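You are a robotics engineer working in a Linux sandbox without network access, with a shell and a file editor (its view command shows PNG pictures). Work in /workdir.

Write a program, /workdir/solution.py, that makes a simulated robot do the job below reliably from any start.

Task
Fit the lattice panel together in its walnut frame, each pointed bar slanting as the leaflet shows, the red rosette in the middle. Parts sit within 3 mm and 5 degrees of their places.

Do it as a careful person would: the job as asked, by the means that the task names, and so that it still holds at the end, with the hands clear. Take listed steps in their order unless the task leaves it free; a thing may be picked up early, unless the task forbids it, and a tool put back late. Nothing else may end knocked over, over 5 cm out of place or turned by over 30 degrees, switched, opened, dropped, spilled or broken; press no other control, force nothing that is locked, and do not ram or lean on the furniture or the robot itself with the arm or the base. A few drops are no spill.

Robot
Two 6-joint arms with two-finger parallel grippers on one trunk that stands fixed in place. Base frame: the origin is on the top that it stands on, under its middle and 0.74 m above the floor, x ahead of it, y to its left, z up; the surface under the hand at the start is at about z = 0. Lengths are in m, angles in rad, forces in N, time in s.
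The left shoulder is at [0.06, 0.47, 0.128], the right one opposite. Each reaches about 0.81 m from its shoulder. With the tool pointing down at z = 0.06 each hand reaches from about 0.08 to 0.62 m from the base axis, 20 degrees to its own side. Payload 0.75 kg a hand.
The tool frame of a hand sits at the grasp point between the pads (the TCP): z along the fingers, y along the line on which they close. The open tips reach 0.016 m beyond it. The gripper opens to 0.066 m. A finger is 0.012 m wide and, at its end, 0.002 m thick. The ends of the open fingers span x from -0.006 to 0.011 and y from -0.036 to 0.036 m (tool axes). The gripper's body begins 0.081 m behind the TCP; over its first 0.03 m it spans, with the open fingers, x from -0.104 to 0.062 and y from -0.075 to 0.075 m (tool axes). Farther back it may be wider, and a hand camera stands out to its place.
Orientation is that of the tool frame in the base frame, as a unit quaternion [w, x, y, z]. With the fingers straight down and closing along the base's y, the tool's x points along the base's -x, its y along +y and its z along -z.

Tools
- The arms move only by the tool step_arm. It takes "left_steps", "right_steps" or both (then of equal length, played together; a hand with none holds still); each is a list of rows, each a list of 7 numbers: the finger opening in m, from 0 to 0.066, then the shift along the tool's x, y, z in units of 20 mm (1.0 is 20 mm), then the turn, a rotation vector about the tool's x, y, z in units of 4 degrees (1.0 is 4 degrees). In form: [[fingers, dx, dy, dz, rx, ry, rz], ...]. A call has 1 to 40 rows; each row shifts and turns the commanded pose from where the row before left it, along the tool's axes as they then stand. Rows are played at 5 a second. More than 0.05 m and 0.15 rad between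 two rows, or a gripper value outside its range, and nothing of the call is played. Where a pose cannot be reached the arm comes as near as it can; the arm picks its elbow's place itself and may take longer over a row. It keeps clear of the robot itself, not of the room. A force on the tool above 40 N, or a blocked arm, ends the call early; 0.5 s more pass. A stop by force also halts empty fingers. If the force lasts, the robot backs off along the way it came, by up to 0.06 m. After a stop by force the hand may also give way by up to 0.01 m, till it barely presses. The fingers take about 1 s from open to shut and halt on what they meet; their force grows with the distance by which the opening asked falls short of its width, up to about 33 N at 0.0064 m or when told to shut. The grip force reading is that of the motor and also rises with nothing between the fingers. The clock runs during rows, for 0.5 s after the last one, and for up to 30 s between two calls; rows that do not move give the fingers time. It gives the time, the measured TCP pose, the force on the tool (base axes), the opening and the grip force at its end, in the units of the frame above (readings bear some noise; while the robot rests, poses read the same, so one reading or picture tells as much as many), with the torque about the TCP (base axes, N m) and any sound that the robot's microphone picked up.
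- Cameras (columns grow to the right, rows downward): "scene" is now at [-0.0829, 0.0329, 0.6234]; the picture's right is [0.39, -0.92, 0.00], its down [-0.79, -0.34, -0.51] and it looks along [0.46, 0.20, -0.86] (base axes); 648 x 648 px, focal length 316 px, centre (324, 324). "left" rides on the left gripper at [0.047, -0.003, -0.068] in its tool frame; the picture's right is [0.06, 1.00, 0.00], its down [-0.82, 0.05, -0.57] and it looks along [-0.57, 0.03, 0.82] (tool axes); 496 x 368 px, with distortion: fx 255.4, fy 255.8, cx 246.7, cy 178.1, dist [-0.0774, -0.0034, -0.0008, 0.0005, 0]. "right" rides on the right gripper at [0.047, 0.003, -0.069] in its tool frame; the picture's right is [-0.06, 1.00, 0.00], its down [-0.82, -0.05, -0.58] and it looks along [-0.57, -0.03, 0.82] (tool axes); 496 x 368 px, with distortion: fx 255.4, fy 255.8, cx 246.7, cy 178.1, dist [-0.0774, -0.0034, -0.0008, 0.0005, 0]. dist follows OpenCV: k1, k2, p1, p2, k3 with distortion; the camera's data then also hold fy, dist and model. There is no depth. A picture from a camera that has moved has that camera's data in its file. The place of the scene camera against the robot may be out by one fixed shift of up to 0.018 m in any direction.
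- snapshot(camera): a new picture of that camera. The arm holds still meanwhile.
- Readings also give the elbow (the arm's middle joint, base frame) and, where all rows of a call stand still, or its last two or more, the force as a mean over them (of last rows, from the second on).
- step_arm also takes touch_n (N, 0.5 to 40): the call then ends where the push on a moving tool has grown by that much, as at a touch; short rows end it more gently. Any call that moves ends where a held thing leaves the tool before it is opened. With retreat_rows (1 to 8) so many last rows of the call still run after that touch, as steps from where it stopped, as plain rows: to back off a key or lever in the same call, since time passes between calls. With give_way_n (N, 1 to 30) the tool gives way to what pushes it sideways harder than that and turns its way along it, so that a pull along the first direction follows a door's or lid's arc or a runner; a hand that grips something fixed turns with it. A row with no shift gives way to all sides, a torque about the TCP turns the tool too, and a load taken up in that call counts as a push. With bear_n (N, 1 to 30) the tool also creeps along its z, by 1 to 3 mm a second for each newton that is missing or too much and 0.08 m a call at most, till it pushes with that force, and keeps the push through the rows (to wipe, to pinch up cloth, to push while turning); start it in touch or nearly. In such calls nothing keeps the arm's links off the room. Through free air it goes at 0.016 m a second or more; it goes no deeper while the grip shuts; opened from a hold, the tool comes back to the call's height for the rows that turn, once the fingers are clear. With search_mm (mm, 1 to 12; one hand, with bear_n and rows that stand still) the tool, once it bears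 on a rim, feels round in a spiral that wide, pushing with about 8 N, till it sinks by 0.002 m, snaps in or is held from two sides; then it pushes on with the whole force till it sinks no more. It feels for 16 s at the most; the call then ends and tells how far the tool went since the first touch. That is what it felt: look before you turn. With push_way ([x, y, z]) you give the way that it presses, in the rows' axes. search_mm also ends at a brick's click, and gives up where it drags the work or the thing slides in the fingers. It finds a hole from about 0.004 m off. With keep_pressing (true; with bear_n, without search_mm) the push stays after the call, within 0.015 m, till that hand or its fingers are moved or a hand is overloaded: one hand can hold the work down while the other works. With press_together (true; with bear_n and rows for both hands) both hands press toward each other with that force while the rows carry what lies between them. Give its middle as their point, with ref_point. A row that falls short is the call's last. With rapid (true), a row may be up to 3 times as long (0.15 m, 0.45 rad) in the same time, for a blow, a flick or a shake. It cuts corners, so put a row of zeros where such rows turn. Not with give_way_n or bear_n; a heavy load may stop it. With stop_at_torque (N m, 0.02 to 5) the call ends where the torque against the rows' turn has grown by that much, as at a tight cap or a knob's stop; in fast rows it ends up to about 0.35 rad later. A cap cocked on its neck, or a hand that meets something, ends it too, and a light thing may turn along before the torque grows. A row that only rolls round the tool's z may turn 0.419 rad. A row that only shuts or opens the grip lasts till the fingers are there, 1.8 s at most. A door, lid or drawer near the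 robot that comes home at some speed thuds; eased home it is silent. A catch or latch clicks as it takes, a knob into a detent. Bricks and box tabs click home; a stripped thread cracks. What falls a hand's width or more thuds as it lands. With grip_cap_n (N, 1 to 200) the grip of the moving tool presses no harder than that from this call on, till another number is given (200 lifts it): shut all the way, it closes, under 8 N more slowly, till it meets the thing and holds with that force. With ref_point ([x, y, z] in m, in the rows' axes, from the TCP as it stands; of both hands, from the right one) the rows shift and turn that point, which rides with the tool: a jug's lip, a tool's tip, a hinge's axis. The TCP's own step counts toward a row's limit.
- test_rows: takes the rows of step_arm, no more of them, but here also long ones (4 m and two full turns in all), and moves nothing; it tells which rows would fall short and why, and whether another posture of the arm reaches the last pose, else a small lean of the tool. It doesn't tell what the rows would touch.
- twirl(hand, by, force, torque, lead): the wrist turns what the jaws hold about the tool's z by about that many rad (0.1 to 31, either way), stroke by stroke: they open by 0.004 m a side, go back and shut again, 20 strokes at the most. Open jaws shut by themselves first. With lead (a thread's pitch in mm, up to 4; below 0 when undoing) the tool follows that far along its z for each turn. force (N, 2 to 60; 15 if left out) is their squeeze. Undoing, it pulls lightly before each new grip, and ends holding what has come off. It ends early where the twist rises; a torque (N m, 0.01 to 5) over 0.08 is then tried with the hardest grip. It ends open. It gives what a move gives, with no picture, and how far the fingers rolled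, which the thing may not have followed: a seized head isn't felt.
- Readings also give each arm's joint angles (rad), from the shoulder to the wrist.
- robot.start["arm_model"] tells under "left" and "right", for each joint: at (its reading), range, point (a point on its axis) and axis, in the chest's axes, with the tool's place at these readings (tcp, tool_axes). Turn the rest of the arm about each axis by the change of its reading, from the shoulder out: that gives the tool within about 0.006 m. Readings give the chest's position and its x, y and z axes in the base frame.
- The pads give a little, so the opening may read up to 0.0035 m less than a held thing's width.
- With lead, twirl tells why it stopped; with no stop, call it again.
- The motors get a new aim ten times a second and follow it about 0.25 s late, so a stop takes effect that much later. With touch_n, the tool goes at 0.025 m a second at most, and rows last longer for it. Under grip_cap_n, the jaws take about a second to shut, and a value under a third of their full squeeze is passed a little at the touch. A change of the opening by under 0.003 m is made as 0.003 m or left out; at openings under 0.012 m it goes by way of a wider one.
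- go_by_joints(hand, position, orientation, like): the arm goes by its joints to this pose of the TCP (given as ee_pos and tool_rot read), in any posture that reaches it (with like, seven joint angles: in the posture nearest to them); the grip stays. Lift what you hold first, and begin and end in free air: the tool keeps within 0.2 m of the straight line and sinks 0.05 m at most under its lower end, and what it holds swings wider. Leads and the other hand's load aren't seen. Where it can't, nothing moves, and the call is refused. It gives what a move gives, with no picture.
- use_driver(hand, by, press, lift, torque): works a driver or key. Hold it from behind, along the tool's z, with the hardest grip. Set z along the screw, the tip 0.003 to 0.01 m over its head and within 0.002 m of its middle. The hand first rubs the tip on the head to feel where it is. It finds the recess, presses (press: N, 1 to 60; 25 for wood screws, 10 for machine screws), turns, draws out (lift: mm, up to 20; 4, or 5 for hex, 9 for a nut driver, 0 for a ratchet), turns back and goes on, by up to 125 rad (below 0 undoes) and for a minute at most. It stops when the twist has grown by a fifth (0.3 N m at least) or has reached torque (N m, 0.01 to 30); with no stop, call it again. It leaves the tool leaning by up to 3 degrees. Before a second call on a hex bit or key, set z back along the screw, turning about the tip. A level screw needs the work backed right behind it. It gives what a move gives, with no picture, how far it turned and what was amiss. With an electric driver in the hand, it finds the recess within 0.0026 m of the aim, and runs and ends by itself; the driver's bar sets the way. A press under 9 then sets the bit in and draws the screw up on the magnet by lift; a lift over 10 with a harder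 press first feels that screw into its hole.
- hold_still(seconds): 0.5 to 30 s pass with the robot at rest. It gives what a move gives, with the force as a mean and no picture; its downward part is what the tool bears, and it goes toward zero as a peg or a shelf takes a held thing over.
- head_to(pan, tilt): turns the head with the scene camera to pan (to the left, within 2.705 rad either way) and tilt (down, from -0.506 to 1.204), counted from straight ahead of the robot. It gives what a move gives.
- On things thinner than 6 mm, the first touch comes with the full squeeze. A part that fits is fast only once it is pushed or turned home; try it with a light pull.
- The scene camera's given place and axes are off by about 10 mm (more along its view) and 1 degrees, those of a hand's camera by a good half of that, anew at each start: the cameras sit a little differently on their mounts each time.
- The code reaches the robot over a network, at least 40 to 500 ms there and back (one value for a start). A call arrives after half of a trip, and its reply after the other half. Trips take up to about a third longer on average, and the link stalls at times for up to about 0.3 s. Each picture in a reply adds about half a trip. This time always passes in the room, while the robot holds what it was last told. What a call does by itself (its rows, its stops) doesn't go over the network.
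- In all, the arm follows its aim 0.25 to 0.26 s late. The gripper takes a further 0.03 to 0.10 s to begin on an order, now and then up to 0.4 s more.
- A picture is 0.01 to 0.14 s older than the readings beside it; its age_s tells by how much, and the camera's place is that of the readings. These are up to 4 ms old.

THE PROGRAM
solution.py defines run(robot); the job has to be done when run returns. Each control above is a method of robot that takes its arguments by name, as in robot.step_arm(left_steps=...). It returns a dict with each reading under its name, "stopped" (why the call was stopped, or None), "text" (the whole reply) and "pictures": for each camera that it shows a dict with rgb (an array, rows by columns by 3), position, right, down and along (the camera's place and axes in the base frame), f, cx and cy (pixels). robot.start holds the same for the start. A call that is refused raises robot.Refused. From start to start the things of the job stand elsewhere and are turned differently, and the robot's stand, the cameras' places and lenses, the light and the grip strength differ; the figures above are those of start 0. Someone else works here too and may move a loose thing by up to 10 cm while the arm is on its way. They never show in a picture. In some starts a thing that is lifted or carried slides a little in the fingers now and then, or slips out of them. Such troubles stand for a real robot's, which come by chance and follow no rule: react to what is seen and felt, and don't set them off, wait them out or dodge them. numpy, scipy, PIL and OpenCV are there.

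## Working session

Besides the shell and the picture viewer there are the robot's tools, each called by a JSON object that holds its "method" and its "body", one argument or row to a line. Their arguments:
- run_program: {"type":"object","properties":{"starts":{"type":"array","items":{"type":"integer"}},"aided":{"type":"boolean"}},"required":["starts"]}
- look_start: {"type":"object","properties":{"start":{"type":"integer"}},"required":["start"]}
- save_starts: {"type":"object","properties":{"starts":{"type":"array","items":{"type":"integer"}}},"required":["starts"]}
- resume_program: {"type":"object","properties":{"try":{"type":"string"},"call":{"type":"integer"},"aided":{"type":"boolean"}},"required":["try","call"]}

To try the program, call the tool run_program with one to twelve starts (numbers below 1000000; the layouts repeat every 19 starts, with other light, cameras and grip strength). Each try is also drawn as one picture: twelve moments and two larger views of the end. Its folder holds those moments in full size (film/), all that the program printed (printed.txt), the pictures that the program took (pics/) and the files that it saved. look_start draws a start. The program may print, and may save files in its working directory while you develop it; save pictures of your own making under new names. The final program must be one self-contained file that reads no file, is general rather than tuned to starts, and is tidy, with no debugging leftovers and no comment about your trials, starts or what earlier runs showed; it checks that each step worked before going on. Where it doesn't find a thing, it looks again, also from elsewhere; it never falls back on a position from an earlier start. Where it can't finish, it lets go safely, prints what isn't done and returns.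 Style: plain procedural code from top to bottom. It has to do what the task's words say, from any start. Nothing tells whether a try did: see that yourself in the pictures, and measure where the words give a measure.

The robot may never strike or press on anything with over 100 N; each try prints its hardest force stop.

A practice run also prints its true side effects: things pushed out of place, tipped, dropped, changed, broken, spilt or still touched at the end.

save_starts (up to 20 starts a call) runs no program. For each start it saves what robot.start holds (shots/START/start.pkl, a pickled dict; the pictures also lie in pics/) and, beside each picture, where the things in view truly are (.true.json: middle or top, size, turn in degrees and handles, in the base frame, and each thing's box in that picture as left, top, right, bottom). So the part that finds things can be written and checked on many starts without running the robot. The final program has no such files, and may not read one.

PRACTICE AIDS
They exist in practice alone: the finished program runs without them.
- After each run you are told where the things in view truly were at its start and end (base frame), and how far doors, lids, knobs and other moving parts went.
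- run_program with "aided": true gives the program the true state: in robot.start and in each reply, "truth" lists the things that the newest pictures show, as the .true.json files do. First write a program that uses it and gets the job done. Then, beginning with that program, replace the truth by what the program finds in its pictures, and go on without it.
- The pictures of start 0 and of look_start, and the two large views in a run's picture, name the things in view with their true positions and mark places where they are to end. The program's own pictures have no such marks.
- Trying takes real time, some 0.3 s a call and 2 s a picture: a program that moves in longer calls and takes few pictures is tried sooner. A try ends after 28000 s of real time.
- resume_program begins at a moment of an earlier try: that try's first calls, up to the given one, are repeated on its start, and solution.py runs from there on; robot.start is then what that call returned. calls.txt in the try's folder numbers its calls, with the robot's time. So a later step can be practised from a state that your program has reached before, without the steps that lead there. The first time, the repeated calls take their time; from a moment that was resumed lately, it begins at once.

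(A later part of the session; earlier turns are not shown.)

View /workdir/v/a.png

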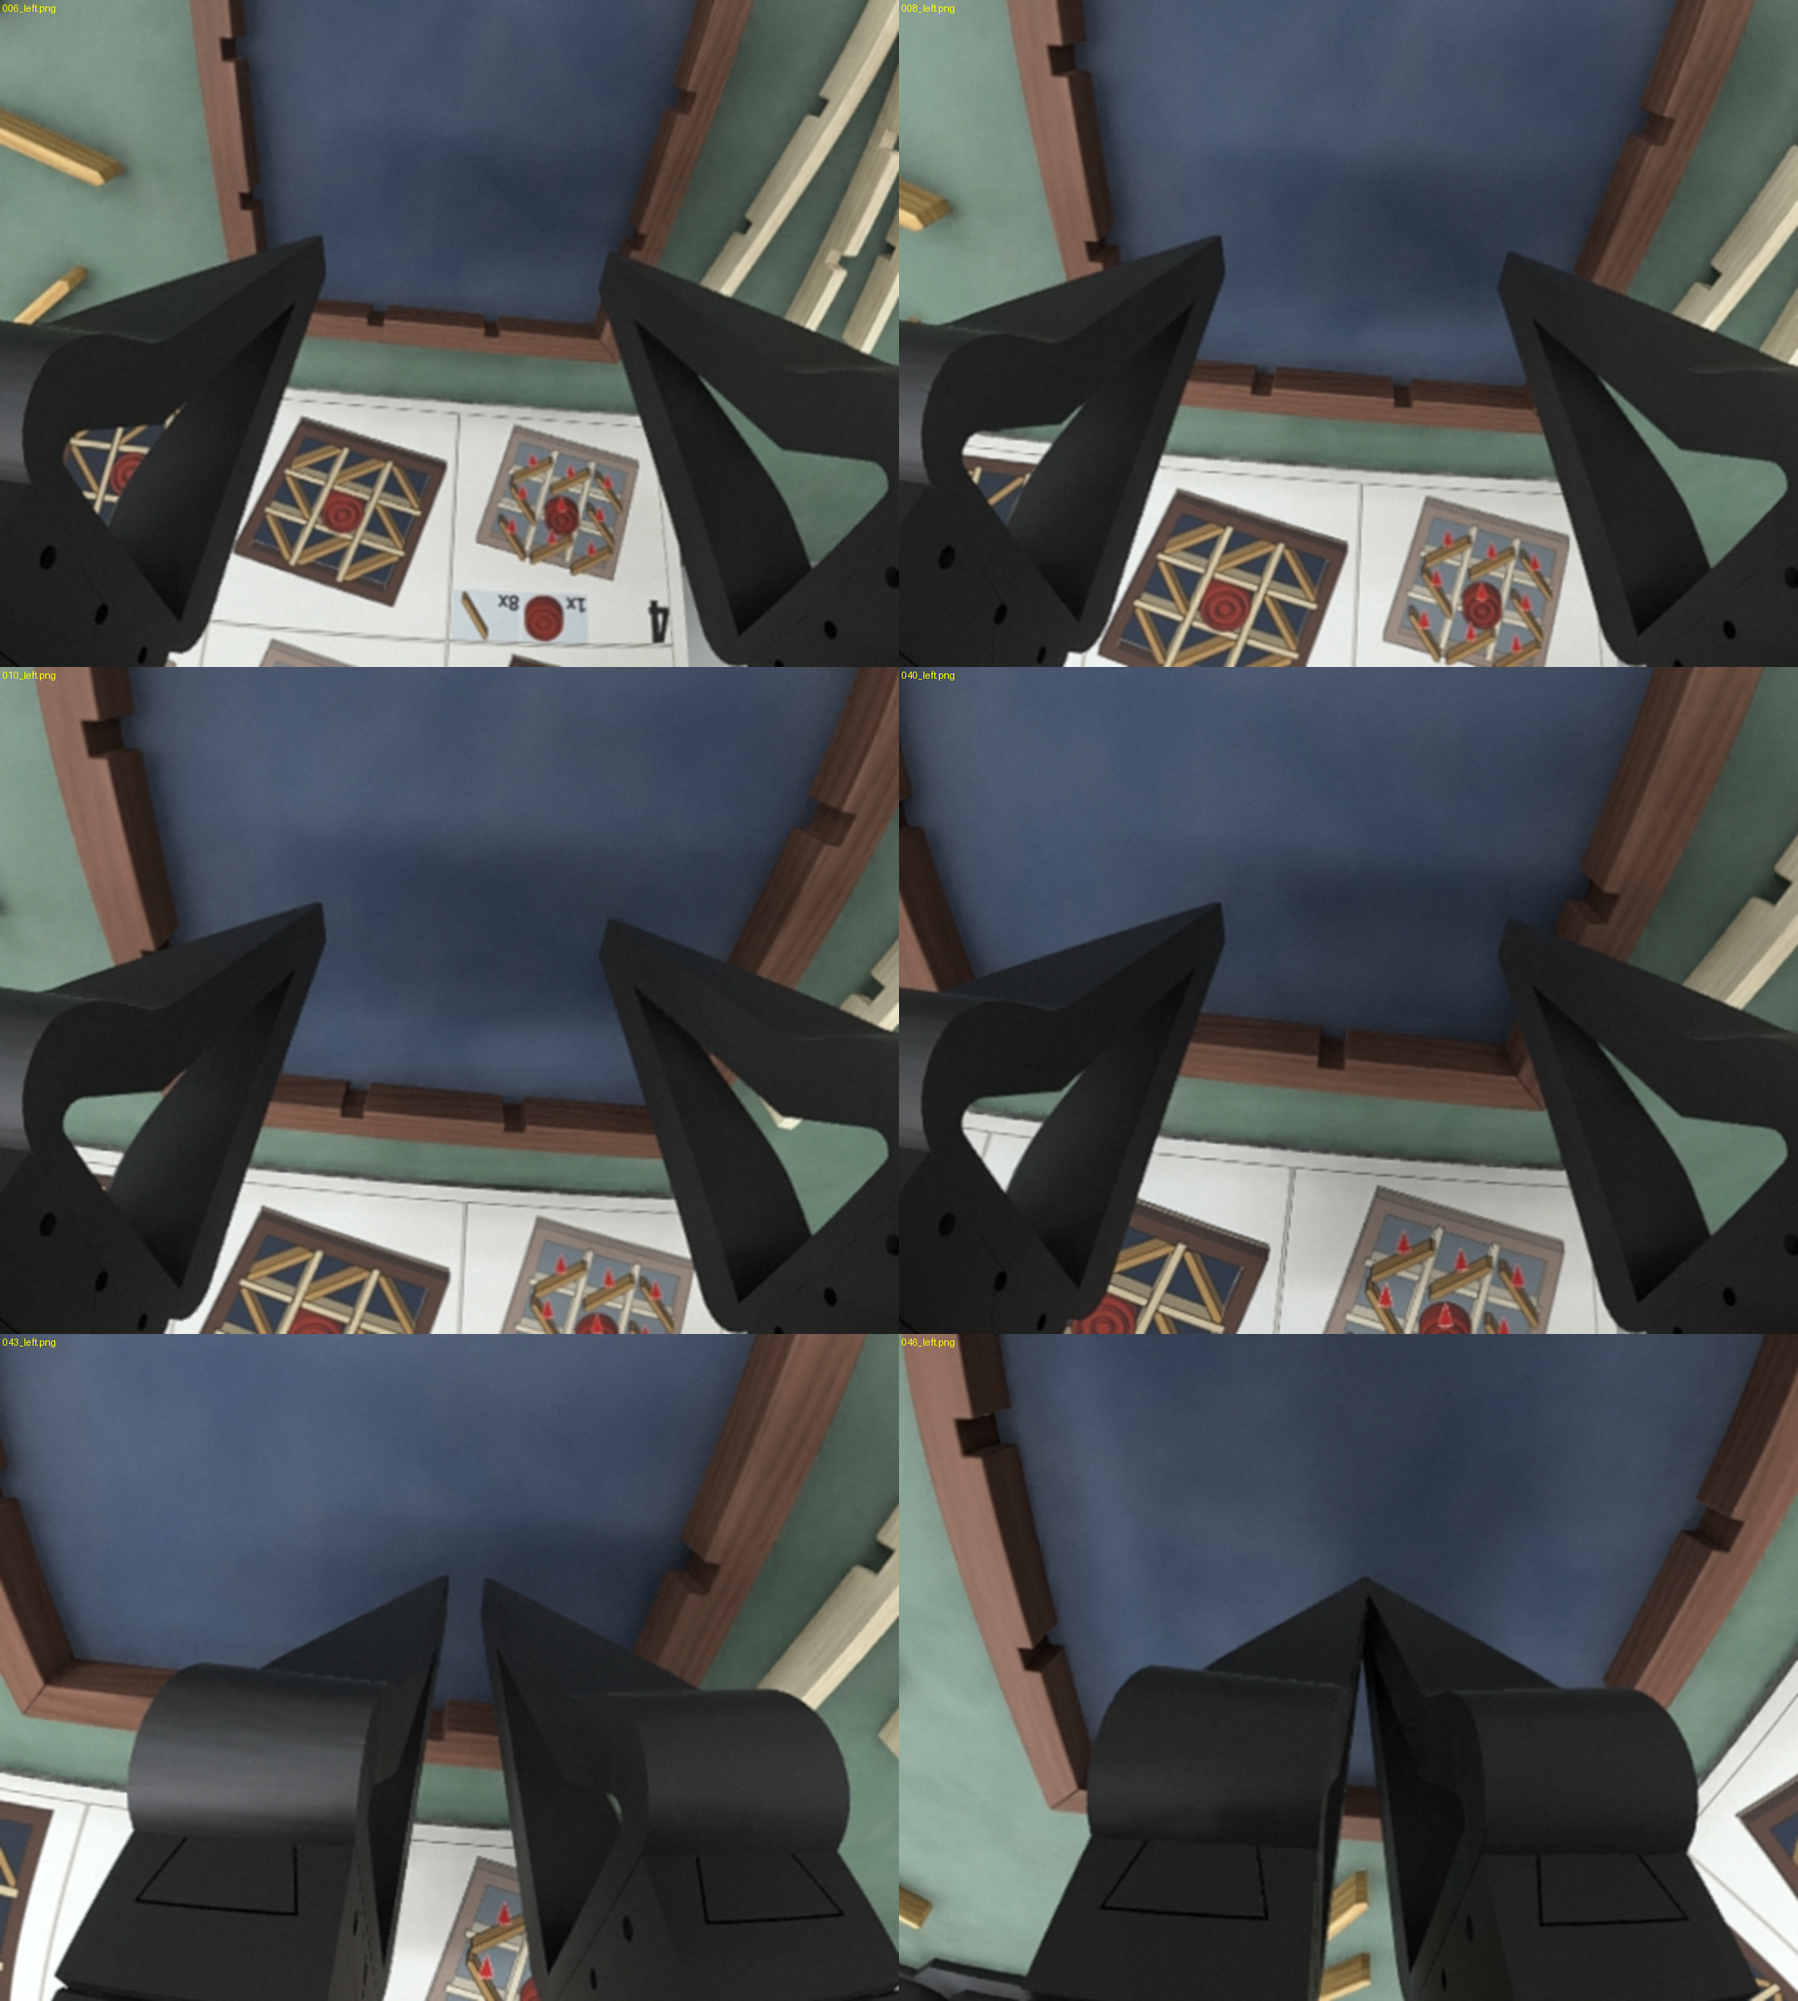

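```bash
cd /workdir; cat > kin.py <<'E'
import numpy as np
from scipy.spatial.transform import Rotation as Rot
J6=[0,1,3,4,5,6]
def rv(v):
    v=np.asarray(v,float);a=np.linalg.norm(v)
    if a<1e-12: return np.eye(3)
    k=v/a;K=np.array([[0,-k[2],k[1]],[k[2],0,-k[0]],[-k[1],k[0],0]])
    return np.eye(3)+np.sin(a)*K+(1-np.cos(a))*K@K
def vr(R): return Rot.from_matrix(R).as_rotvec()
def model(start,h):
    m=start['arm_model'][h]
    c=np.array([0,0,0.128])
    ax=np.array(m['axis'])[J6];ax/=np.linalg.norm(ax,axis=1)[:,None]
    return dict(at=np.array(m['at'])[J6],pt=np.array(m['point'])[J6]+c,ax=ax,p=np.array(m['tcp'])+c,R=Rot.from_matrix(np.array(m['tool_axes']).T).as_matrix(),rng=np.array(m['range'])[J6])
def fk(m,q):
    R=np.eye(3);t=np.zeros(3);A=[];P=[]
    for j in range(6):
        a=R@m['ax'][j];p=R@m['pt'][j]+t
        A.append(a);P.append(p)
        S=rv(a*(q[j]-m['at'][j]))
        R=S@R;t=S@(t-p)+p
    p=R@m['p']+t
    J=np.array([np.r_[np.cross(a,p-o),a] for a,o in zip(A,P)]).T
    return p,R@m['R'],J
def ik(m,p,R,q):
    q=np.array(q,float)
    for i in range(30):
        p0,R0,J=fk(m,q)
        e=np.r_[p-p0,vr(R@R0.T)]
        if np.abs(e).max()<1e-7:break
        d=np.linalg.solve(J.T@J+1e-6*np.eye(6),J.T@e)
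        q+=d*min(1,0.4/np.abs(d).max())
    return q
def pose(r,h):
    q=r[h+'_tool_rot']; return np.array(r[h+'_ee_pos']),Rot.from_quat([q[1],q[2],q[3],q[0]]).as_matrix()
def down(yaw):
    return rv([0,0,yaw])@np.diag([-1.,1,-1])
E
python3 - <<'E'
from kin import *
import pickle
np.set_printoptions(precision=1,suppress=True,linewidth=170)
L=pickle.load(open('runs/003_start3/log.pkl','rb'))
m=model(L[0],'left')
R=[r for r in L[1:] if 'time' in r]
p0,R0=pose(L[0],'left')
C=[(p0,R0)]*3+[(np.array([0.347,0,z]),down(0)) for z in (.15,.1,.06)]
p=C[-1][0]
for d in [[1,0,0]]*6+[[-1,0,0]]*6+[[0,1,0]]*6+[[0,-1,0]]*6:
    p=p+np.array(d)*.001;C.append((p,down(0)))
C+=[(np.array([.39,.03,.05]),down(0))]*2+[(np.array([.347,0,.06]),down(-np.pi/2))]
for r,(pc,Rc) in zip(R,C):
    q=np.array(r['left_joint angles'])[J6]
    p,Rm=pose(r,'left')
    pf,Rf,J=fk(m,q)
    qc=ik(m,pc,Rc,q)
    print('q',q*1000,'q-qc',(q-qc)*1000,'fkerr',(pf-p)*1000,'tau',J.T@np.r_[r['left_wrist_force'],r['left_ft_torque']])
print(R[-1].keys())
print([ (t['name'],t['centre'],t['yaw']) for t in L[-2]['truth']] if isinstance(L[-2]['truth'],list) else L[-2]['truth'])
print(L[-2]['truth'])
E
```

```text
q [   0.  -59. 1525.   -2. 1696.   -5.] q-qc [-1.   0.6  0.4  0.1 -1.5  1. ] fkerr [ 0.4  0.3 -0.3] tau [-0.  -0.1 -0.2 -0.  -0.1  0. ]
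q [   0.  -59. 1525.   -2. 1696.   -5.] q-qc [-1.   0.6  0.4  0.1 -1.5  1. ] fkerr [ 0.4  0.3 -0.3] tau [ 0.   0.1  0.2 -0.  -0.   0. ]
q [   0.  -59. 1525.   -2. 1696.   -5.] q-qc [-1.   0.6  0.4  0.1 -1.5  1. ] fkerr [ 0.4  0.3 -0.3] tau [ 0.2 -0.4 -0.4  0.1 -0.1 -0. ]
q [1023.  794.  613.  -12. 1749. 1014.] q-qc [  0.6   1.1  14.5 -12.6  -1.7  -7.7] fkerr [-0.6 -0.2 -0.2] tau [-0.2  1.4  2.8 -0.1  2.5 -0.1]
q [1023.  792.  796.  -14. 1571. 1016.] q-qc [  0.6  27.  -21.6 -14.6  11.5  -5.6] fkerr [-0.1 -0.  -0.2] tau [-0.2 -1.4 -2.4 -0.  -1.7 -0.1]
q [1023.  794.  902.  -14. 1447. 1018.] q-qc [  0.6  13.9 -21.6 -14.6   8.6  -3.5] fkerr [-0.   0.   0.3] tau [ 0.6 -1.4 -0.8  0.2 -0.1 -0. ]
q [1023.  796.  904.  -14. 1445. 1018.] q-qc [  2.1  13.4 -14.8 -14.6   4.4  -2. ] fkerr [-0.  -0.3  0.7] tau [ 0.4 -0.7  0.8  0.2  1.2 -0.1]
q [1023.  798.  904.  -14. 1445. 1018.] q-qc [  3.7  12.8 -10.1 -14.6   2.2  -0.4] fkerr [-0.3 -0.1  0.2] tau [ 0.1  0.2  1.7  0.   1.5 -0. ]
q [1021.  799.  904.  -14. 1449. 1018.] q-qc [  3.2  11.2  -5.3 -14.6   4.    1.1] fkerr [0.2 0.2 0.8] tau [-0.   1.1  2.8  0.1  2.2  0. ]
q [1019.  803.  899.  -14. 1450. 1018.] q-qc [  2.8  12.6  -5.4 -14.6   2.7   2.7] fkerr [ 0.5 -0.2  0.4] tau [0.  1.1 3.  0.1 2.3 0. ]
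q [1019.  803.  899.  -14. 1450. 1018.] q-qc [  4.3   9.9  -0.5 -14.6   0.5   4.2] fkerr [ 0.4 -0.1  0.3] tau [0.3 1.5 3.3 0.2 2.5 0.1]
q [1018.  805.  894.  -14. 1456. 1018.] q-qc [  4.8   9.3  -0.6 -14.6   4.2   5.7] fkerr [-0.3  0.1  0.2] tau [0.3 1.4 3.3 0.2 2.5 0.1]
q [1018.  805.  894.  -14. 1454. 1018.] q-qc [  3.3  11.9  -5.5 -14.6   4.5   4.2] fkerr [-0.2 -0.2  0.2] tau [-0.1 -0.3  0.4  0.   0.6  0. ]
q [1018.  805.  894.  -14. 1454. 1018.] q-qc [  1.8  14.6 -10.4 -14.6   6.7   2.7] fkerr [-0.3 -0.2  0.3] tau [ 0.1  0.4  1.5  0.1  1.3 -0. ]
q [1018.  806.  894.  -14. 1454. 1018.] q-qc [  0.2  18.2 -15.3 -14.6   9.    1.1] fkerr [-0.5 -0.  -0.2] tau [-0.2 -0.7 -0.2 -0.   0.2 -0. ]
q [1018.  806.  901.  -14. 1447. 1018.] q-qc [ -1.3  20.8 -13.1 -14.6   4.2  -0.4] fkerr [-0.3 -0.1 -0.5] tau [ 0.1 -1.  -1.7  0.  -1.1 -0.1]
q [1018.  805.  902.  -14. 1447. 1018.] q-qc [ -2.9  22.4 -16.8 -14.6   6.4  -2. ] fkerr [-0.2 -0.2  0.2] tau [-0.4 -0.9 -1.9 -0.2 -1.3 -0.1]
q [1018.  805.  906.  -14. 1447. 1018.] q-qc [ -4.4  24.9 -17.6 -14.6   8.6  -3.5] fkerr [-0.1  0.2  0. ] tau [-0.4 -1.  -2.1 -0.1 -1.5 -0. ]
q [1018.  805.  911.  -14. 1443. 1018.] q-qc [ -3.5  29.  -20.2 -14.6   8.1  -2.6] fkerr [-0.  -0.4  0.4] tau [-0.4 -1.7 -2.8 -0.2 -1.8 -0.1]
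q [1018.  805.  923.  -14. 1438. 1018.] q-qc [ -2.5  33.1 -15.8 -14.6   6.6  -1.6] fkerr [-0.  -0.   0.1] tau [ 0.3 -1.1 -2.9  0.1 -2.2 -0.1]
q [1018.  805.  925.  -14. 1436. 1018.] q-qc [ -1.6  37.2 -21.3 -14.6   8.   -0.7] fkerr [ 0.  -0.2 -0.1] tau [ 0.2 -0.3 -2.6  0.  -2.3 -0. ]
q [1018.  803.  941.  -14. 1428. 1018.] q-qc [ -0.6  39.2 -12.7 -14.6   3.4   0.3] fkerr [-0.1  0.   0.1] tau [-0.5 -0.4 -3.2 -0.2 -2.8 -0. ]
q [1018.  801.  942.  -14. 1428. 1018.] q-qc [  0.4  41.2 -19.1 -14.6   6.8   1.3] fkerr [ 0.1 -0.3  0. ] tau [-0.  -0.7 -3.4  0.  -2.9  0. ]
q [1018.  796.  955.  -14. 1422. 1018.] q-qc [  1.3  40.2 -13.4 -14.6   4.1   2.2] fkerr [-0.2  0.  -0.1] tau [-0.3 -0.7 -3.2 -0.1 -2.6  0. ]
q [1018.  796.  955.  -14. 1422. 1018.] q-qc [  0.4  36.2  -6.1 -14.6   0.8   1.3] fkerr [-0.2  0.  -0.2] tau [-0.1  0.7 -0.8  0.  -1.2  0. ]
q [1018.  796.  953.  -14. 1426. 1018.] q-qc [ -0.6  32.2  -0.7 -14.6   1.4   0.3] fkerr [-0.1 -0.1  0. ] tau [-0.2  1.6  1.4 -0.   0.5 -0. ]
q [1018.  796.  949.  -14. 1428. 1018.] q-qc [ -1.6  28.2   2.7 -14.6  -0.   -0.7] fkerr [-0.2 -0.3 -0.5] tau [-0.1  1.1  1.4 -0.   0.7 -0.1]
q [1018.  796.  941.  -14. 1431. 1018.] q-qc [ -2.5  24.1   2.2 -14.6  -0.4  -1.6] fkerr [-0.1 -0.  -0.4] tau [-0.4  1.1  1.5 -0.1  0.9 -0. ]
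q [1018.  796.  932.  -14. 1435. 1018.] q-qc [ -3.5  20.    0.8 -14.6   0.1  -2.6] fkerr [-0.2 -0.3 -0.1] tau [ 0.3  1.3  2.3  0.1  1.5 -0.1]
q [1018.  796.  925.  -14. 1438. 1018.] q-qc [ -4.4  15.9   1.4 -14.6  -0.4  -3.5] fkerr [-0.1 -0.  -0.5] tau [-0.8  1.5  2.7 -0.3  1.8 -0.1]
q [ 925.  796.  937.  -14. 1412.  935.] q-qc [ -2.1  12.1 -13.2 -14.5   3.9   8.8] fkerr [-0.2 -0.2  0.2] tau [-0.1 -0.8 -0.4  0.   0.1  0. ]
q [ 925.  798.  941.  -16. 1410.  934.] q-qc [ -2.1  14.1  -9.2 -16.5   1.9   7.8] fkerr [-0.2  0.  -0.5] tau [-0.  -0.7 -0.5  0.1 -0.1  0.1]
q [1019.  798.  925.  -19. 1438. -536.] q-qc [ -3.5  17.8   1.7 -18.6  -0.8  13.1] fkerr [ 0.4  0.  -0.4] tau [0.2 1.8 2.8 0.2 1.8 0.1]
dict_keys(['stopped', 'text', 'time', 'left_ee_pos', 'left_tool_rot', 'left_wrist_force', 'left_ft_torque', 'left_gripper_width', 'left_grasp_force', 'left_joint angles', 'left_elbow', 'right_ee_pos', 'right_tool_rot', 'right_wrist_force', 'right_ft_torque', 'right_gripper_width', 'right_grasp_force', 'right_joint angles', 'right_elbow', "left joints allow a turn about the tool's z of", 'chest position', 'chest axes', 'head pan, tilt', 'truth', 'pictures'])
[('walnut lattice frame', [0.347, -0.002, 0.011], -94.0), ('notched maple strip', [0.359, 0.209, 0.009], 0.0), ('notched maple strip', [0.355, 0.245, 0.009], 7.0), ('notched maple strip', [0.138, 0.027, 0.009], -79.0), ('notched maple strip', [0.35, 0.163, 0.009], -13.0), ('pointed oak bar', [0.26, -0.198, 0.009], -47.0), ('pointed oak bar', [0.052, -0.233, 0.009], -47.0), ('pointed oak bar', [0.461, -0.362, 0.009], -174.0), ('pointed oak bar', [0.354, -0.303, 0.009], -127.0), ('pointed oak bar', [0.257, -0.294, 0.009], -119.0), ('pointed oak bar', [0.349, -0.205, 0.009], 64.0), ('pointed oak bar', [0.444, -0.247, 0.009], 123.0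), ('pointed oak bar', [0.21, -0.413, 0.009], 30.0), ('red rosette', [0.341, 0.403, 0.013], -39.0), ('red caul', [0.305, -0.465, 0.015], -90.0), ('leaflet', [0.606, -0.063, 0.133], -93.0)]
[{'name': 'walnut lattice frame', 'centre': [0.347, -0.002, 0.011], 'size': [0.216, 0.216, 0.022], 'yaw': -94.0, 'tilt': 0, 'foot_top_z': [0.0, 0.022]}, {'name': 'notched maple strip', 'centre': [0.359, 0.209, 0.009], 'size': [0.193, 0.008, 0.018], 'yaw': 0.0, 'tilt': 0, 'foot_top_z': [0.0, 0.018]}, {'name': 'notched maple strip', 'centre': [0.355, 0.245, 0.009], 'size': [0.193, 0.008, 0.018], 'yaw': 7.0, 'tilt': 180, 'foot_top_z': [0.0, 0.018]}, {'name': 'notched maple strip', 'centre': [0.138, 0.027, 0.009], 'size': [0.193, 0.008, 0.018], 'yaw': -79.0, 'tilt': 0, 'foot_top_z': [0.0, 0.018]}, {'name': 'notched maple strip', 'centre': [0.35, 0.163, 0.009], 'size': [0.193, 0.008, 0.018], 'yaw': -13.0, 'tilt': 180, 'foot_top_z': [0.0, 0.018]}, {'name': 'pointed oak bar', 'centre': [0.26, -0.198, 0.009], 'size': [0.078, 0.008, 0.018], 'yaw': -47.0, 'tilt': 0, 'foot_top_z': [0.0, 0.018]}, {'name': 'pointed oak bar', 'centre': [0.052, -0.233, 0.009], 'size': [0.078, 0.008, 0.018], 'yaw': -47.0, 'tilt': 0, 'foot_top_z': [0.0, 0.018]}, {'name': 'pointed oak bar', 'centre': [0.461, -0.362, 0.009], 'size': [0.078, 0.008, 0.018], 'yaw': -174.0, 'tilt': 0, 'foot_top_z': [0.0, 0.018]}, {'name': 'pointed oak bar', 'centre': [0.354, -0.303, 0.009], 'size': [0.078, 0.008, 0.018], 'yaw': -127.0, 'tilt': 0, 'foot_top_z': [0.0, 0.018]}, {'name': 'pointed oak bar', 'centre': [0.257, -0.294, 0.009], 'size': [0.078, 0.008, 0.018], 'yaw': -119.0, 'tilt': 0, 'foot_top_z': [0.0, 0.018]}, {'name': 'pointed oak bar', 'centre': [0.349, -0.205, 0.009], 'size': [0.078, 0.008, 0.018], 'yaw': 64.0, 'tilt': 0, 'foot_top_z':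 [0.0, 0.018]}, {'name': 'pointed oak bar', 'centre': [0.444, -0.247, 0.009], 'size': [0.078, 0.008, 0.018], 'yaw': 123.0, 'tilt': 0, 'foot_top_z': [0.0, 0.018]}, {'name': 'pointed oak bar', 'centre': [0.21, -0.413, 0.009], 'size': [0.078, 0.008, 0.018], 'yaw': 30.0, 'tilt': 0, 'foot_top_z': [0.0, 0.018]}, {'name': 'red rosette', 'centre': [0.341, 0.403, 0.013], 'size': [0.055, 0.055, 0.026], 'yaw': -39.0, 'tilt': 0, 'foot_top_z': [0.0, 0.026]}, {'name': 'red caul', 'centre': [0.305, -0.465, 0.015], 'size': [0.016, 0.192, 0.03], 'yaw': -90.0, 'tilt': 0, 'foot_top_z': [0.0, 0.03]}, {'name': 'leaflet', 'centre': [0.606, -0.063, 0.133], 'size': [0.42, 0.193, 0.265], 'yaw': -93.0, 'tilt': 0, 'foot_top_z': [0.0, 0.265]}]
```

```bash
cd /workdir; cat > explib.py <<'E'
import pickle,time
np.set_printoptions(precision=1,suppress=True,linewidth=170)
LOG=[]
class Arm:
    def __init__(s,robot,h):
        s.robot=robot;s.h=h;s.m=model(robot.start,h) if 'arm_model' in robot.start else None
        s.p,s.R=pose(robot.start,h);s.q=np.array(robot.start[h+'_joint angles'])[J6];s.qc=ik(s.m,s.p,s.R,s.q);s.g=0.066;s.r=robot.start
    def play(s,poses,g=None,**kw):
        if g is not None:s.g=g
        rows=[]
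        for p,R in poses:
            rows.append([float(x) for x in [s.g,*(s.R.T@(p-s.p)/0.02),*(vr(s.R.T@R)/np.radians(4))]])
            s.p,s.R=np.array(p),R
            s.qc=ik(s.m,s.p,s.R,s.qc)
        r=s.robot.step_arm(**{s.h+'_steps':rows},**kw)
        s.r=r
        s.q=np.array(r[s.h+'_joint angles'])[J6]
        LOG.append(dict(kind='move',h=s.h,qc=s.qc.copy(),q=s.q.copy(),r=r,pc=s.p,Rc=s.R))
        if r['stopped']:print('STOP',r['stopped'])
        return r
    def line(s,p1,R1,g=None,step=0.03,turn=0.12,**kw):
        p1=np.array(p1,float);v=vr(s.R.T@R1)
        n=max(1,int(np.ceil(max(np.linalg.norm(p1-s.p)/step,np.linalg.norm(v)/turn))))
        return s.play([(s.p+(p1-s.p)*k/n,s.R@rv(v*k/n)) for k in range(1,n+1)],g,**kw)
    def joints(s,qs,g=None,**kw):
        return s.play([fk(s.m,q)[:2] for q in qs],g,**kw)
    def snap(s,c=None):
        r=s.robot.snapshot(camera=c or s.h)
        LOG.append(dict(kind='snap',h=s.h,cam=c or s.h,q=s.q.copy(),pic=r['pictures'][c or s.h],r=s.r,truth=r.get('truth')))
        return r['pictures'][c or s.h]
def dump(robot):
    pickle.dump((robot.start,LOG),open('log.pkl','wb'))
E
cat > e1.py <<'E'
def run(robot):
    a=Arm(robot,'left')
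    a.line([0.33,0.05,0.09],down(0))
    q0=a.qc.copy()
    d=np.array([2,4,5,6,3,3])*1e-3
    print('ramp')
    for k in list(range(0,9))+list(range(7,-9,-1))+list(range(-7,1)):
        a.joints([q0+d*k]);print(k,(a.q-q0)*1e3,(a.q-a.qc)*1e3,a.r['left_wrist_force'])
    print('still')
    for k in range(4):
        r=robot.hold_still(seconds=1+k*2);print((np.array(r['left_joint angles'])[J6]-a.qc)*1e3)
    print('dither')
    A=np.array([8,20,28,30,12,16])*1e-3
    rng=np.random.default_rng(0)
    for n,hold in [(10,1),(10,1),(20,1),(20,1),(8,2),(8,2),(16,2),(16,2)]:
        q1=q0+rng.normal(size=6)*0.015
        qs=[]
        for k in range(n): qs+=[q1+A*(1-k/n)*(-1)**k*np.array([1,1,-1,1,1,1])]*hold
        a.joints(qs+[q1]);print(n,hold,(a.q-a.qc)*1e3,a.r['time'])
    print('steps')
    for k in range(10):
        q1=q0+rng.normal(size=6)*0.03
        dq=q1-a.q
        a.joints([(a.qc+q1)/2,q1]);print(dq*1e3,(a.q-a.qc)*1e3,a.r['time'])
        a.joints([q1]);print('     again',(a.q-a.qc)*1e3,a.r['time'])
    dump(robot)
E
cat kin.py explib.py e1.py > solution.py
```

```text
(no output)
```

{"method": "run_program", "body": {
  "starts": [3,22],
  "aided": true
}}

```text
start 3: the program ran to its end; ended at 113 s after 66 calls; force stops 0; side effects: none; picture: runs/004_start3/film.png
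truly, at the start (base frame, m): walnut lattice frame middle [0.347, -0.002, 0.011], turned -94.0 degrees; notched maple strip middle [0.359, 0.209, 0.009], turned 0.0 degrees; notched maple strip middle [0.355, 0.245, 0.009], turned 7.0 degrees; notched maple strip middle [0.138, 0.027, 0.009], turned -79.0 degrees; notched maple strip middle [0.35, 0.163, 0.009], turned -13.0 degrees; pointed oak bar middle [0.26, -0.198, 0.009], turned -47.0 degrees; pointed oak bar middle [0.052, -0.233, 0.009], turned -47.0 degrees; pointed oak bar middle [0.461, -0.362, 0.009], turned -174.0 degrees; pointed oak bar middle [0.354, -0.303, 0.009], turned -127.0 degrees; pointed oak bar middle [0.257, -0.294, 0.009], turned -119.0 degrees; pointed oak bar middle [0.349, -0.205, 0.009], turned 64.0 degrees; pointed oak bar middle [0.444, -0.247, 0.009], turned 123.0 degrees; pointed oak bar middle [0.21, -0.413, 0.009], turned 30.0 degrees; red rosette middle [0.341, 0.403, 0.013], turned -39.0 degrees; red caul middle [0.305, -0.465, 0.015], turned -90.0 degrees; checkered strip middle [0.305, -0.522, 0.009], turned -90.0 degrees
truly, at the end (base frame, m): walnut lattice frame middle [0.347, -0.002, 0.011], turned -94.0 degrees; notched maple strip middle [0.359, 0.209, 0.009], turned 0.0 degrees; notched maple strip middle [0.355, 0.245, 0.009], turned 7.0 degrees; notched maple strip middle [0.138, 0.027, 0.009], turned -79.0 degrees; notched maple strip middle [0.35, 0.163, 0.009], turned -13.0 degrees; pointed oak bar middle [0.26, -0.198, 0.009], turned -47.0 degrees; pointed oak bar middle [0.052, -0.233, 0.009], turned -47.0 degrees; pointed oak bar middle [0.461, -0.362, 0.009], turned -174.0 degrees; pointed oak bar middle [0.354, -0.303, 0.009], turned -127.0 degrees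; pointed oak bar middle [0.257, -0.294, 0.009], turned -119.0 degrees; pointed oak bar middle [0.349, -0.205, 0.009], turned 64.0 degrees; pointed oak bar middle [0.444, -0.247, 0.009], turned 123.0 degrees; pointed oak bar middle [0.21, -0.413, 0.009], turned 30.0 degrees; red rosette middle [0.341, 0.403, 0.013], turned -39.0 degrees; red caul middle [0.305, -0.465, 0.015], turned -90.0 degrees; checkered strip middle [0.305, -0.522, 0.009], turned -90.0 degrees
.4   3.7] [0.6, -1.6, -1.7]
-5 [-11.3   0.8 -39.3 -45.6  -6.6 -14.3] [ -1.3  20.8 -14.3 -15.6   8.4   0.7] [2.6, -5.9, 1.8]
-4 [-11.3   0.8 -26.3 -44.6  -9.6 -14.3] [ -3.3  16.8  -6.3 -20.6   2.4  -2.3] [2.8, -4.1, 0.7]
-3 [ -9.3   0.8 -26.3 -33.6  -1.6  -8.3] [ -3.3  12.8 -11.3 -15.6   7.4   0.7] [1.3, -1.0, 0.9]
-2 [ -8.3   0.8 -24.3 -30.6   4.4  -7.3] [ -4.3   8.8 -14.3 -18.6  10.4  -1.3] [0.3, 1.7, 0.8]
-1 [ -6.3   0.8 -13.3 -24.6   2.4  -5.3] [ -4.3   4.8  -8.3 -18.6   5.4  -2.3] [0.9, -1.1, 2.5]
0 [ -4.3   5.8 -13.3 -14.6   7.4  -0.3] [ -4.3   5.8 -13.3 -14.6   7.4  -0.3] [-0.6, 2.1, 1.6]
still
[ -4.3   5.8 -13.3 -14.6   7.4  -0.3]
[ -4.3   7.8 -12.3 -14.6   7.4  -0.3]
[ -4.3   7.8 -12.3 -14.6   7.4  -0.3]
[ -2.3   8.8 -10.3 -14.6   7.4   1.7]
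dither
10 1 [ -1.2  17.8  -3.9 -14.1   3.4   3.3] 56.5
10 1 [ -0.8  10.6  -8.8 -14.6   7.7   3.1] 59.4
20 1 [ -1.4  23.1  -8.6 -15.6   6.6   3.4] 64.4
20 1 [  1.6  11.2  -6.4 -16.1   7.4   7.4] 69.3
8 2 [  1.2  18.4  -4.2 -16.7   7.3   5.4] 73.5
8 2 [  1.9  14.  -10.  -18.7   8.2   7.3] 77.6
16 2 [  1.5  16.8  -6.1 -16.   12.3   5. ] 85.0
16 2 [  1.5  16.1  -2.3 -18.9   3.5   7.3] 92.3
steps
[ 32.3  11.6   9.1 -12.7 -25.5 -17. ] [ -2.3  -2.6  -5.1 -11.3   7.5  13. ] 93.4
     again [ -2.3  -2.6  -3.1 -13.3   5.5  13. ] 94.4
[-90.4 -25.    5.2  70.5 -40.9 -52.5] [  1.4  27.   -5.2 -18.5  12.9  14.5] 95.6
     again [  1.4  25.   -5.2 -16.5   7.9  14.5] 96.5
[ 24.2 -71.9  44.5 -19.3  37.5  -2.4] [ -3.2  24.9  -9.5 -11.7   2.5   0.4] 97.7
     again [ -3.2  22.9  -8.5 -11.7   2.5   0.4] 98.6
[ 63.8  51.8 -24.7 -39.5 -10.8  27.8] [-2.8 -0.8  5.7 -9.5  7.8 -4.8] 99.7
     again [-2.8  1.2  5.7 -9.5  7.8 -2.8] 100.6
[-14.6 -59.4  30.   36.  -29.2  10.4] [  7.6  24.4  -4.  -17.    6.2   3.6] 101.8
     again [  5.6  24.4  -2.  -17.    4.2   3.6] 102.7
[-34.3  54.2 -47.   37.6   4.3 -64.4] [  6.3  -4.2  10.  -19.6   2.7  15.4] 103.8
     again [  6.3  -0.2  10.  -19.6   1.7  15.4] 104.8
[-46.1 -40.9   1.8  77.4 -13.   68. ] [  2.1  28.9  -2.8 -16.4  11.   -7. ] 105.9
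     again [  2.1  26.9  -2.8 -15.4   9.   -4. ] 106.8
[ 27.6   1.4 -27.6 -45.5  21.1 -15.7] [-4.6 -1.4  7.6 -8.5  3.9 12.7] 108.0
     again [ -4.6   0.6   7.6 -11.5   3.9  10.7] 108.9
[ 18.1 -65.4 -34.9  -8.5   3.7 -12. ] [ -4.1  30.4   3.9 -10.5   6.3   5. ] 110.1
     again [ -4.1  28.4   1.9 -12.5   6.3   5. ] 111.0
[ -5.7 -43.1  64.5  16.2 -42.8 -16. ] [  3.7  26.1  -3.5 -14.2   0.8   9. ] 112.2
     again [  3.7  24.1  -1.5 -14.2   0.8   9. ] 113.1

start 22: the program ran to its end; ended at 106 s after 66 calls; force stops 0; side effects: none; picture: runs/004_start22/film.png
truly, at the start (base frame, m): walnut lattice frame middle [0.347, -0.002, 0.011], turned -94.0 degrees; notched maple strip middle [0.359, 0.209, 0.009], turned 0.0 degrees; notched maple strip middle [0.355, 0.245, 0.009], turned 7.0 degrees; notched maple strip middle [0.138, 0.027, 0.009], turned -79.0 degrees; notched maple strip middle [0.35, 0.163, 0.009], turned -13.0 degrees; pointed oak bar middle [0.26, -0.198, 0.009], turned -47.0 degrees; pointed oak bar middle [0.052, -0.233, 0.009], turned -47.0 degrees; pointed oak bar middle [0.461, -0.362, 0.009], turned -174.0 degrees; pointed oak bar middle [0.354, -0.303, 0.009], turned -127.0 degrees; pointed oak bar middle [0.257, -0.294, 0.009], turned -119.0 degrees; pointed oak bar middle [0.349, -0.205, 0.009], turned 64.0 degrees; pointed oak bar middle [0.444, -0.247, 0.009], turned 123.0 degrees; pointed oak bar middle [0.21, -0.413, 0.009], turned 30.0 degrees; red rosette middle [0.341, 0.403, 0.013], turned -39.0 degrees; red caul middle [0.305, -0.465, 0.015], turned -90.0 degrees; checkered strip middle [0.305, -0.522, 0.009], turned -90.0 degrees
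truly, at the end (base frame, m): walnut lattice frame middle [0.347, -0.002, 0.011], turned -94.0 degrees; notched maple strip middle [0.359, 0.209, 0.009], turned 0.0 degrees; notched maple strip middle [0.355, 0.245, 0.009], turned 7.0 degrees; notched maple strip middle [0.138, 0.027, 0.009], turned -79.0 degrees; notched maple strip middle [0.35, 0.163, 0.009], turned -13.0 degrees; pointed oak bar middle [0.26, -0.198, 0.009], turned -47.0 degrees; pointed oak bar middle [0.052, -0.233, 0.009], turned -47.0 degrees; pointed oak bar middle [0.461, -0.362, 0.009], turned -174.0 degrees; pointed oak bar middle [0.354, -0.303, 0.009], turned -127.0 degrees; pointed oak bar middle [0.257, -0.294, 0.009], turned -119.0 degrees; pointed oak bar middle [0.349, -0.205, 0.009], turned 64.0 degrees; pointed oak bar middle [0.444, -0.247, 0.009], turned 123.0 degrees; pointed oak bar middle [0.21, -0.413, 0.009], turned 30.0 degrees; red rosette middle [0.341, 0.403, 0.013], turned -39.0 degrees; leaflet middle [0.606, -0.063, 0.133], turned -93.0 degrees; red caul middle [0.305, -0.465, 0.015], turned -90.0 degrees
1, -1.8, -0.3]
-5 [ -9.3  -3.1 -29.2 -44.7 -11.7 -15.5] [  0.7  16.9  -4.2 -14.7   3.3  -0.5] [3.5, -6.4, 1.2]
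-4 [ -9.3  -3.1 -24.2 -44.7  -9.7 -12.5] [ -1.3  12.9  -4.2 -20.7   2.3  -0.5] [1.0, -2.0, -0.3]
-3 [ -9.3  -3.1 -24.2 -35.7  -4.7  -8.5] [ -3.3   8.9  -9.2 -17.7   4.3   0.5] [2.1, -1.3, 2.1]
-2 [ -8.3  -3.1 -19.2 -31.7  -2.7  -8.5] [ -4.3   4.9  -9.2 -19.7   3.3  -2.5] [1.9, -1.9, 2.5]
-1 [ -4.3  -1.1 -13.2 -26.7   2.3  -1.5] [ -2.3   2.9  -8.2 -20.7   5.3   1.5] [-0.2, 1.3, 1.0]
0 [ -4.3   1.9 -12.2 -14.7   4.3  -0.5] [ -4.3   1.9 -12.2 -14.7   4.3  -0.5] [1.1, 0.6, 1.2]
still
[ -4.3   1.9 -10.2 -14.7   4.3  -0.5]
[ -4.3   3.9 -10.2 -14.7   5.3   1.5]
[ -4.3   5.9  -8.2 -14.7   5.3   1.5]
[ -2.3   5.9  -5.2 -14.7   5.3   1.5]
dither
10 1 [ -3.2  12.9  -3.8 -12.3   8.4   1.1] 52.3
10 1 [  0.1   8.7  -4.6 -16.7   9.7   2.9] 55.2
20 1 [ -1.4  16.2  -0.5 -13.7   3.5   3.3] 60.0
20 1 [  1.5   9.2   0.7 -18.2   1.3   3.2] 64.8
8 2 [ -0.9  18.5   1.  -16.9   0.2   0.2] 68.9
8 2 [  1.8  16.   -0.8 -18.8   6.1   5.2] 72.9
16 2 [ -1.5  12.8   3.  -16.1   0.2   4.8] 80.2
16 2 [ -0.5  15.2   1.8 -15.    1.5   3.1] 87.4
steps
[ 34.4  12.6   4.9 -16.6 -23.5 -12.8] [ -4.4  -0.6  -1.9 -13.4   2.5   9.8] 88.4
     again [ -2.4  -0.6   0.1 -15.4   0.5   9.8] 89.2
[-90.3 -27.    2.1  72.6 -35.8 -49.4] [ -2.7  27.    2.9 -16.6   2.8  11.4] 90.2
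     again [ -2.7  27.    2.9 -14.6   2.8   9.4] 91.0
[ 28.2 -74.   36.4 -21.2  42.5   2.7] [ -3.2  29.   -9.4 -11.8   1.5  -0.7] 92.1
     again [ -3.2  29.   -8.4 -11.8   2.5  -0.7] 92.9
[ 63.8  45.7 -24.8 -39.4 -10.8  29. ] [ -1.8   1.3  10.8 -11.6   2.8   2. ] 93.9
     again [ -1.8   2.3   9.8 -14.6   2.8   2. ] 94.7
[-15.6 -60.4  25.9  41.1 -24.2   5.5] [  8.6  27.4  -4.9 -20.1   6.2   3.5] 95.7
     again [  7.6  27.4  -4.9 -20.1   6.2   3.5] 96.5
[-36.2  51.2 -44.1  40.7   2.3 -64.2] [  6.2  -0.2   9.1 -19.7   2.7  15.2] 97.7
     again [  4.2   1.8   5.1 -16.7   6.7  13.2] 98.5
[-44.  -43.    6.6  74.5 -18.   70.2] [  2.   25.   -2.6 -18.5   6.   -4.2] 99.5
     again [  2.   22.    2.4 -16.5  -0.   -2.2] 100.4
[ 27.7   6.4 -32.8 -44.4  30.2 -17.6] [ -2.7   1.6   6.8 -11.6   4.8  12.6] 101.4
     again [ -2.7   1.6   4.8 -13.6   4.8  10.6] 102.2
[ 16.1 -66.4 -32.   -6.4   2.8 -11.8] [ -4.1  26.4   9.  -12.6   1.2   6.8] 103.2
     again [ -4.1  25.4   9.  -12.6   1.2   6.8] 104.0
[ -5.6 -40.1  57.4  16.3 -37.7 -17.9] [  5.6  20.1   3.6 -18.3  -1.3  12.9] 105.0
     again [  5.6  20.1   3.6 -18.3  -2.3  12.9] 105.9
```

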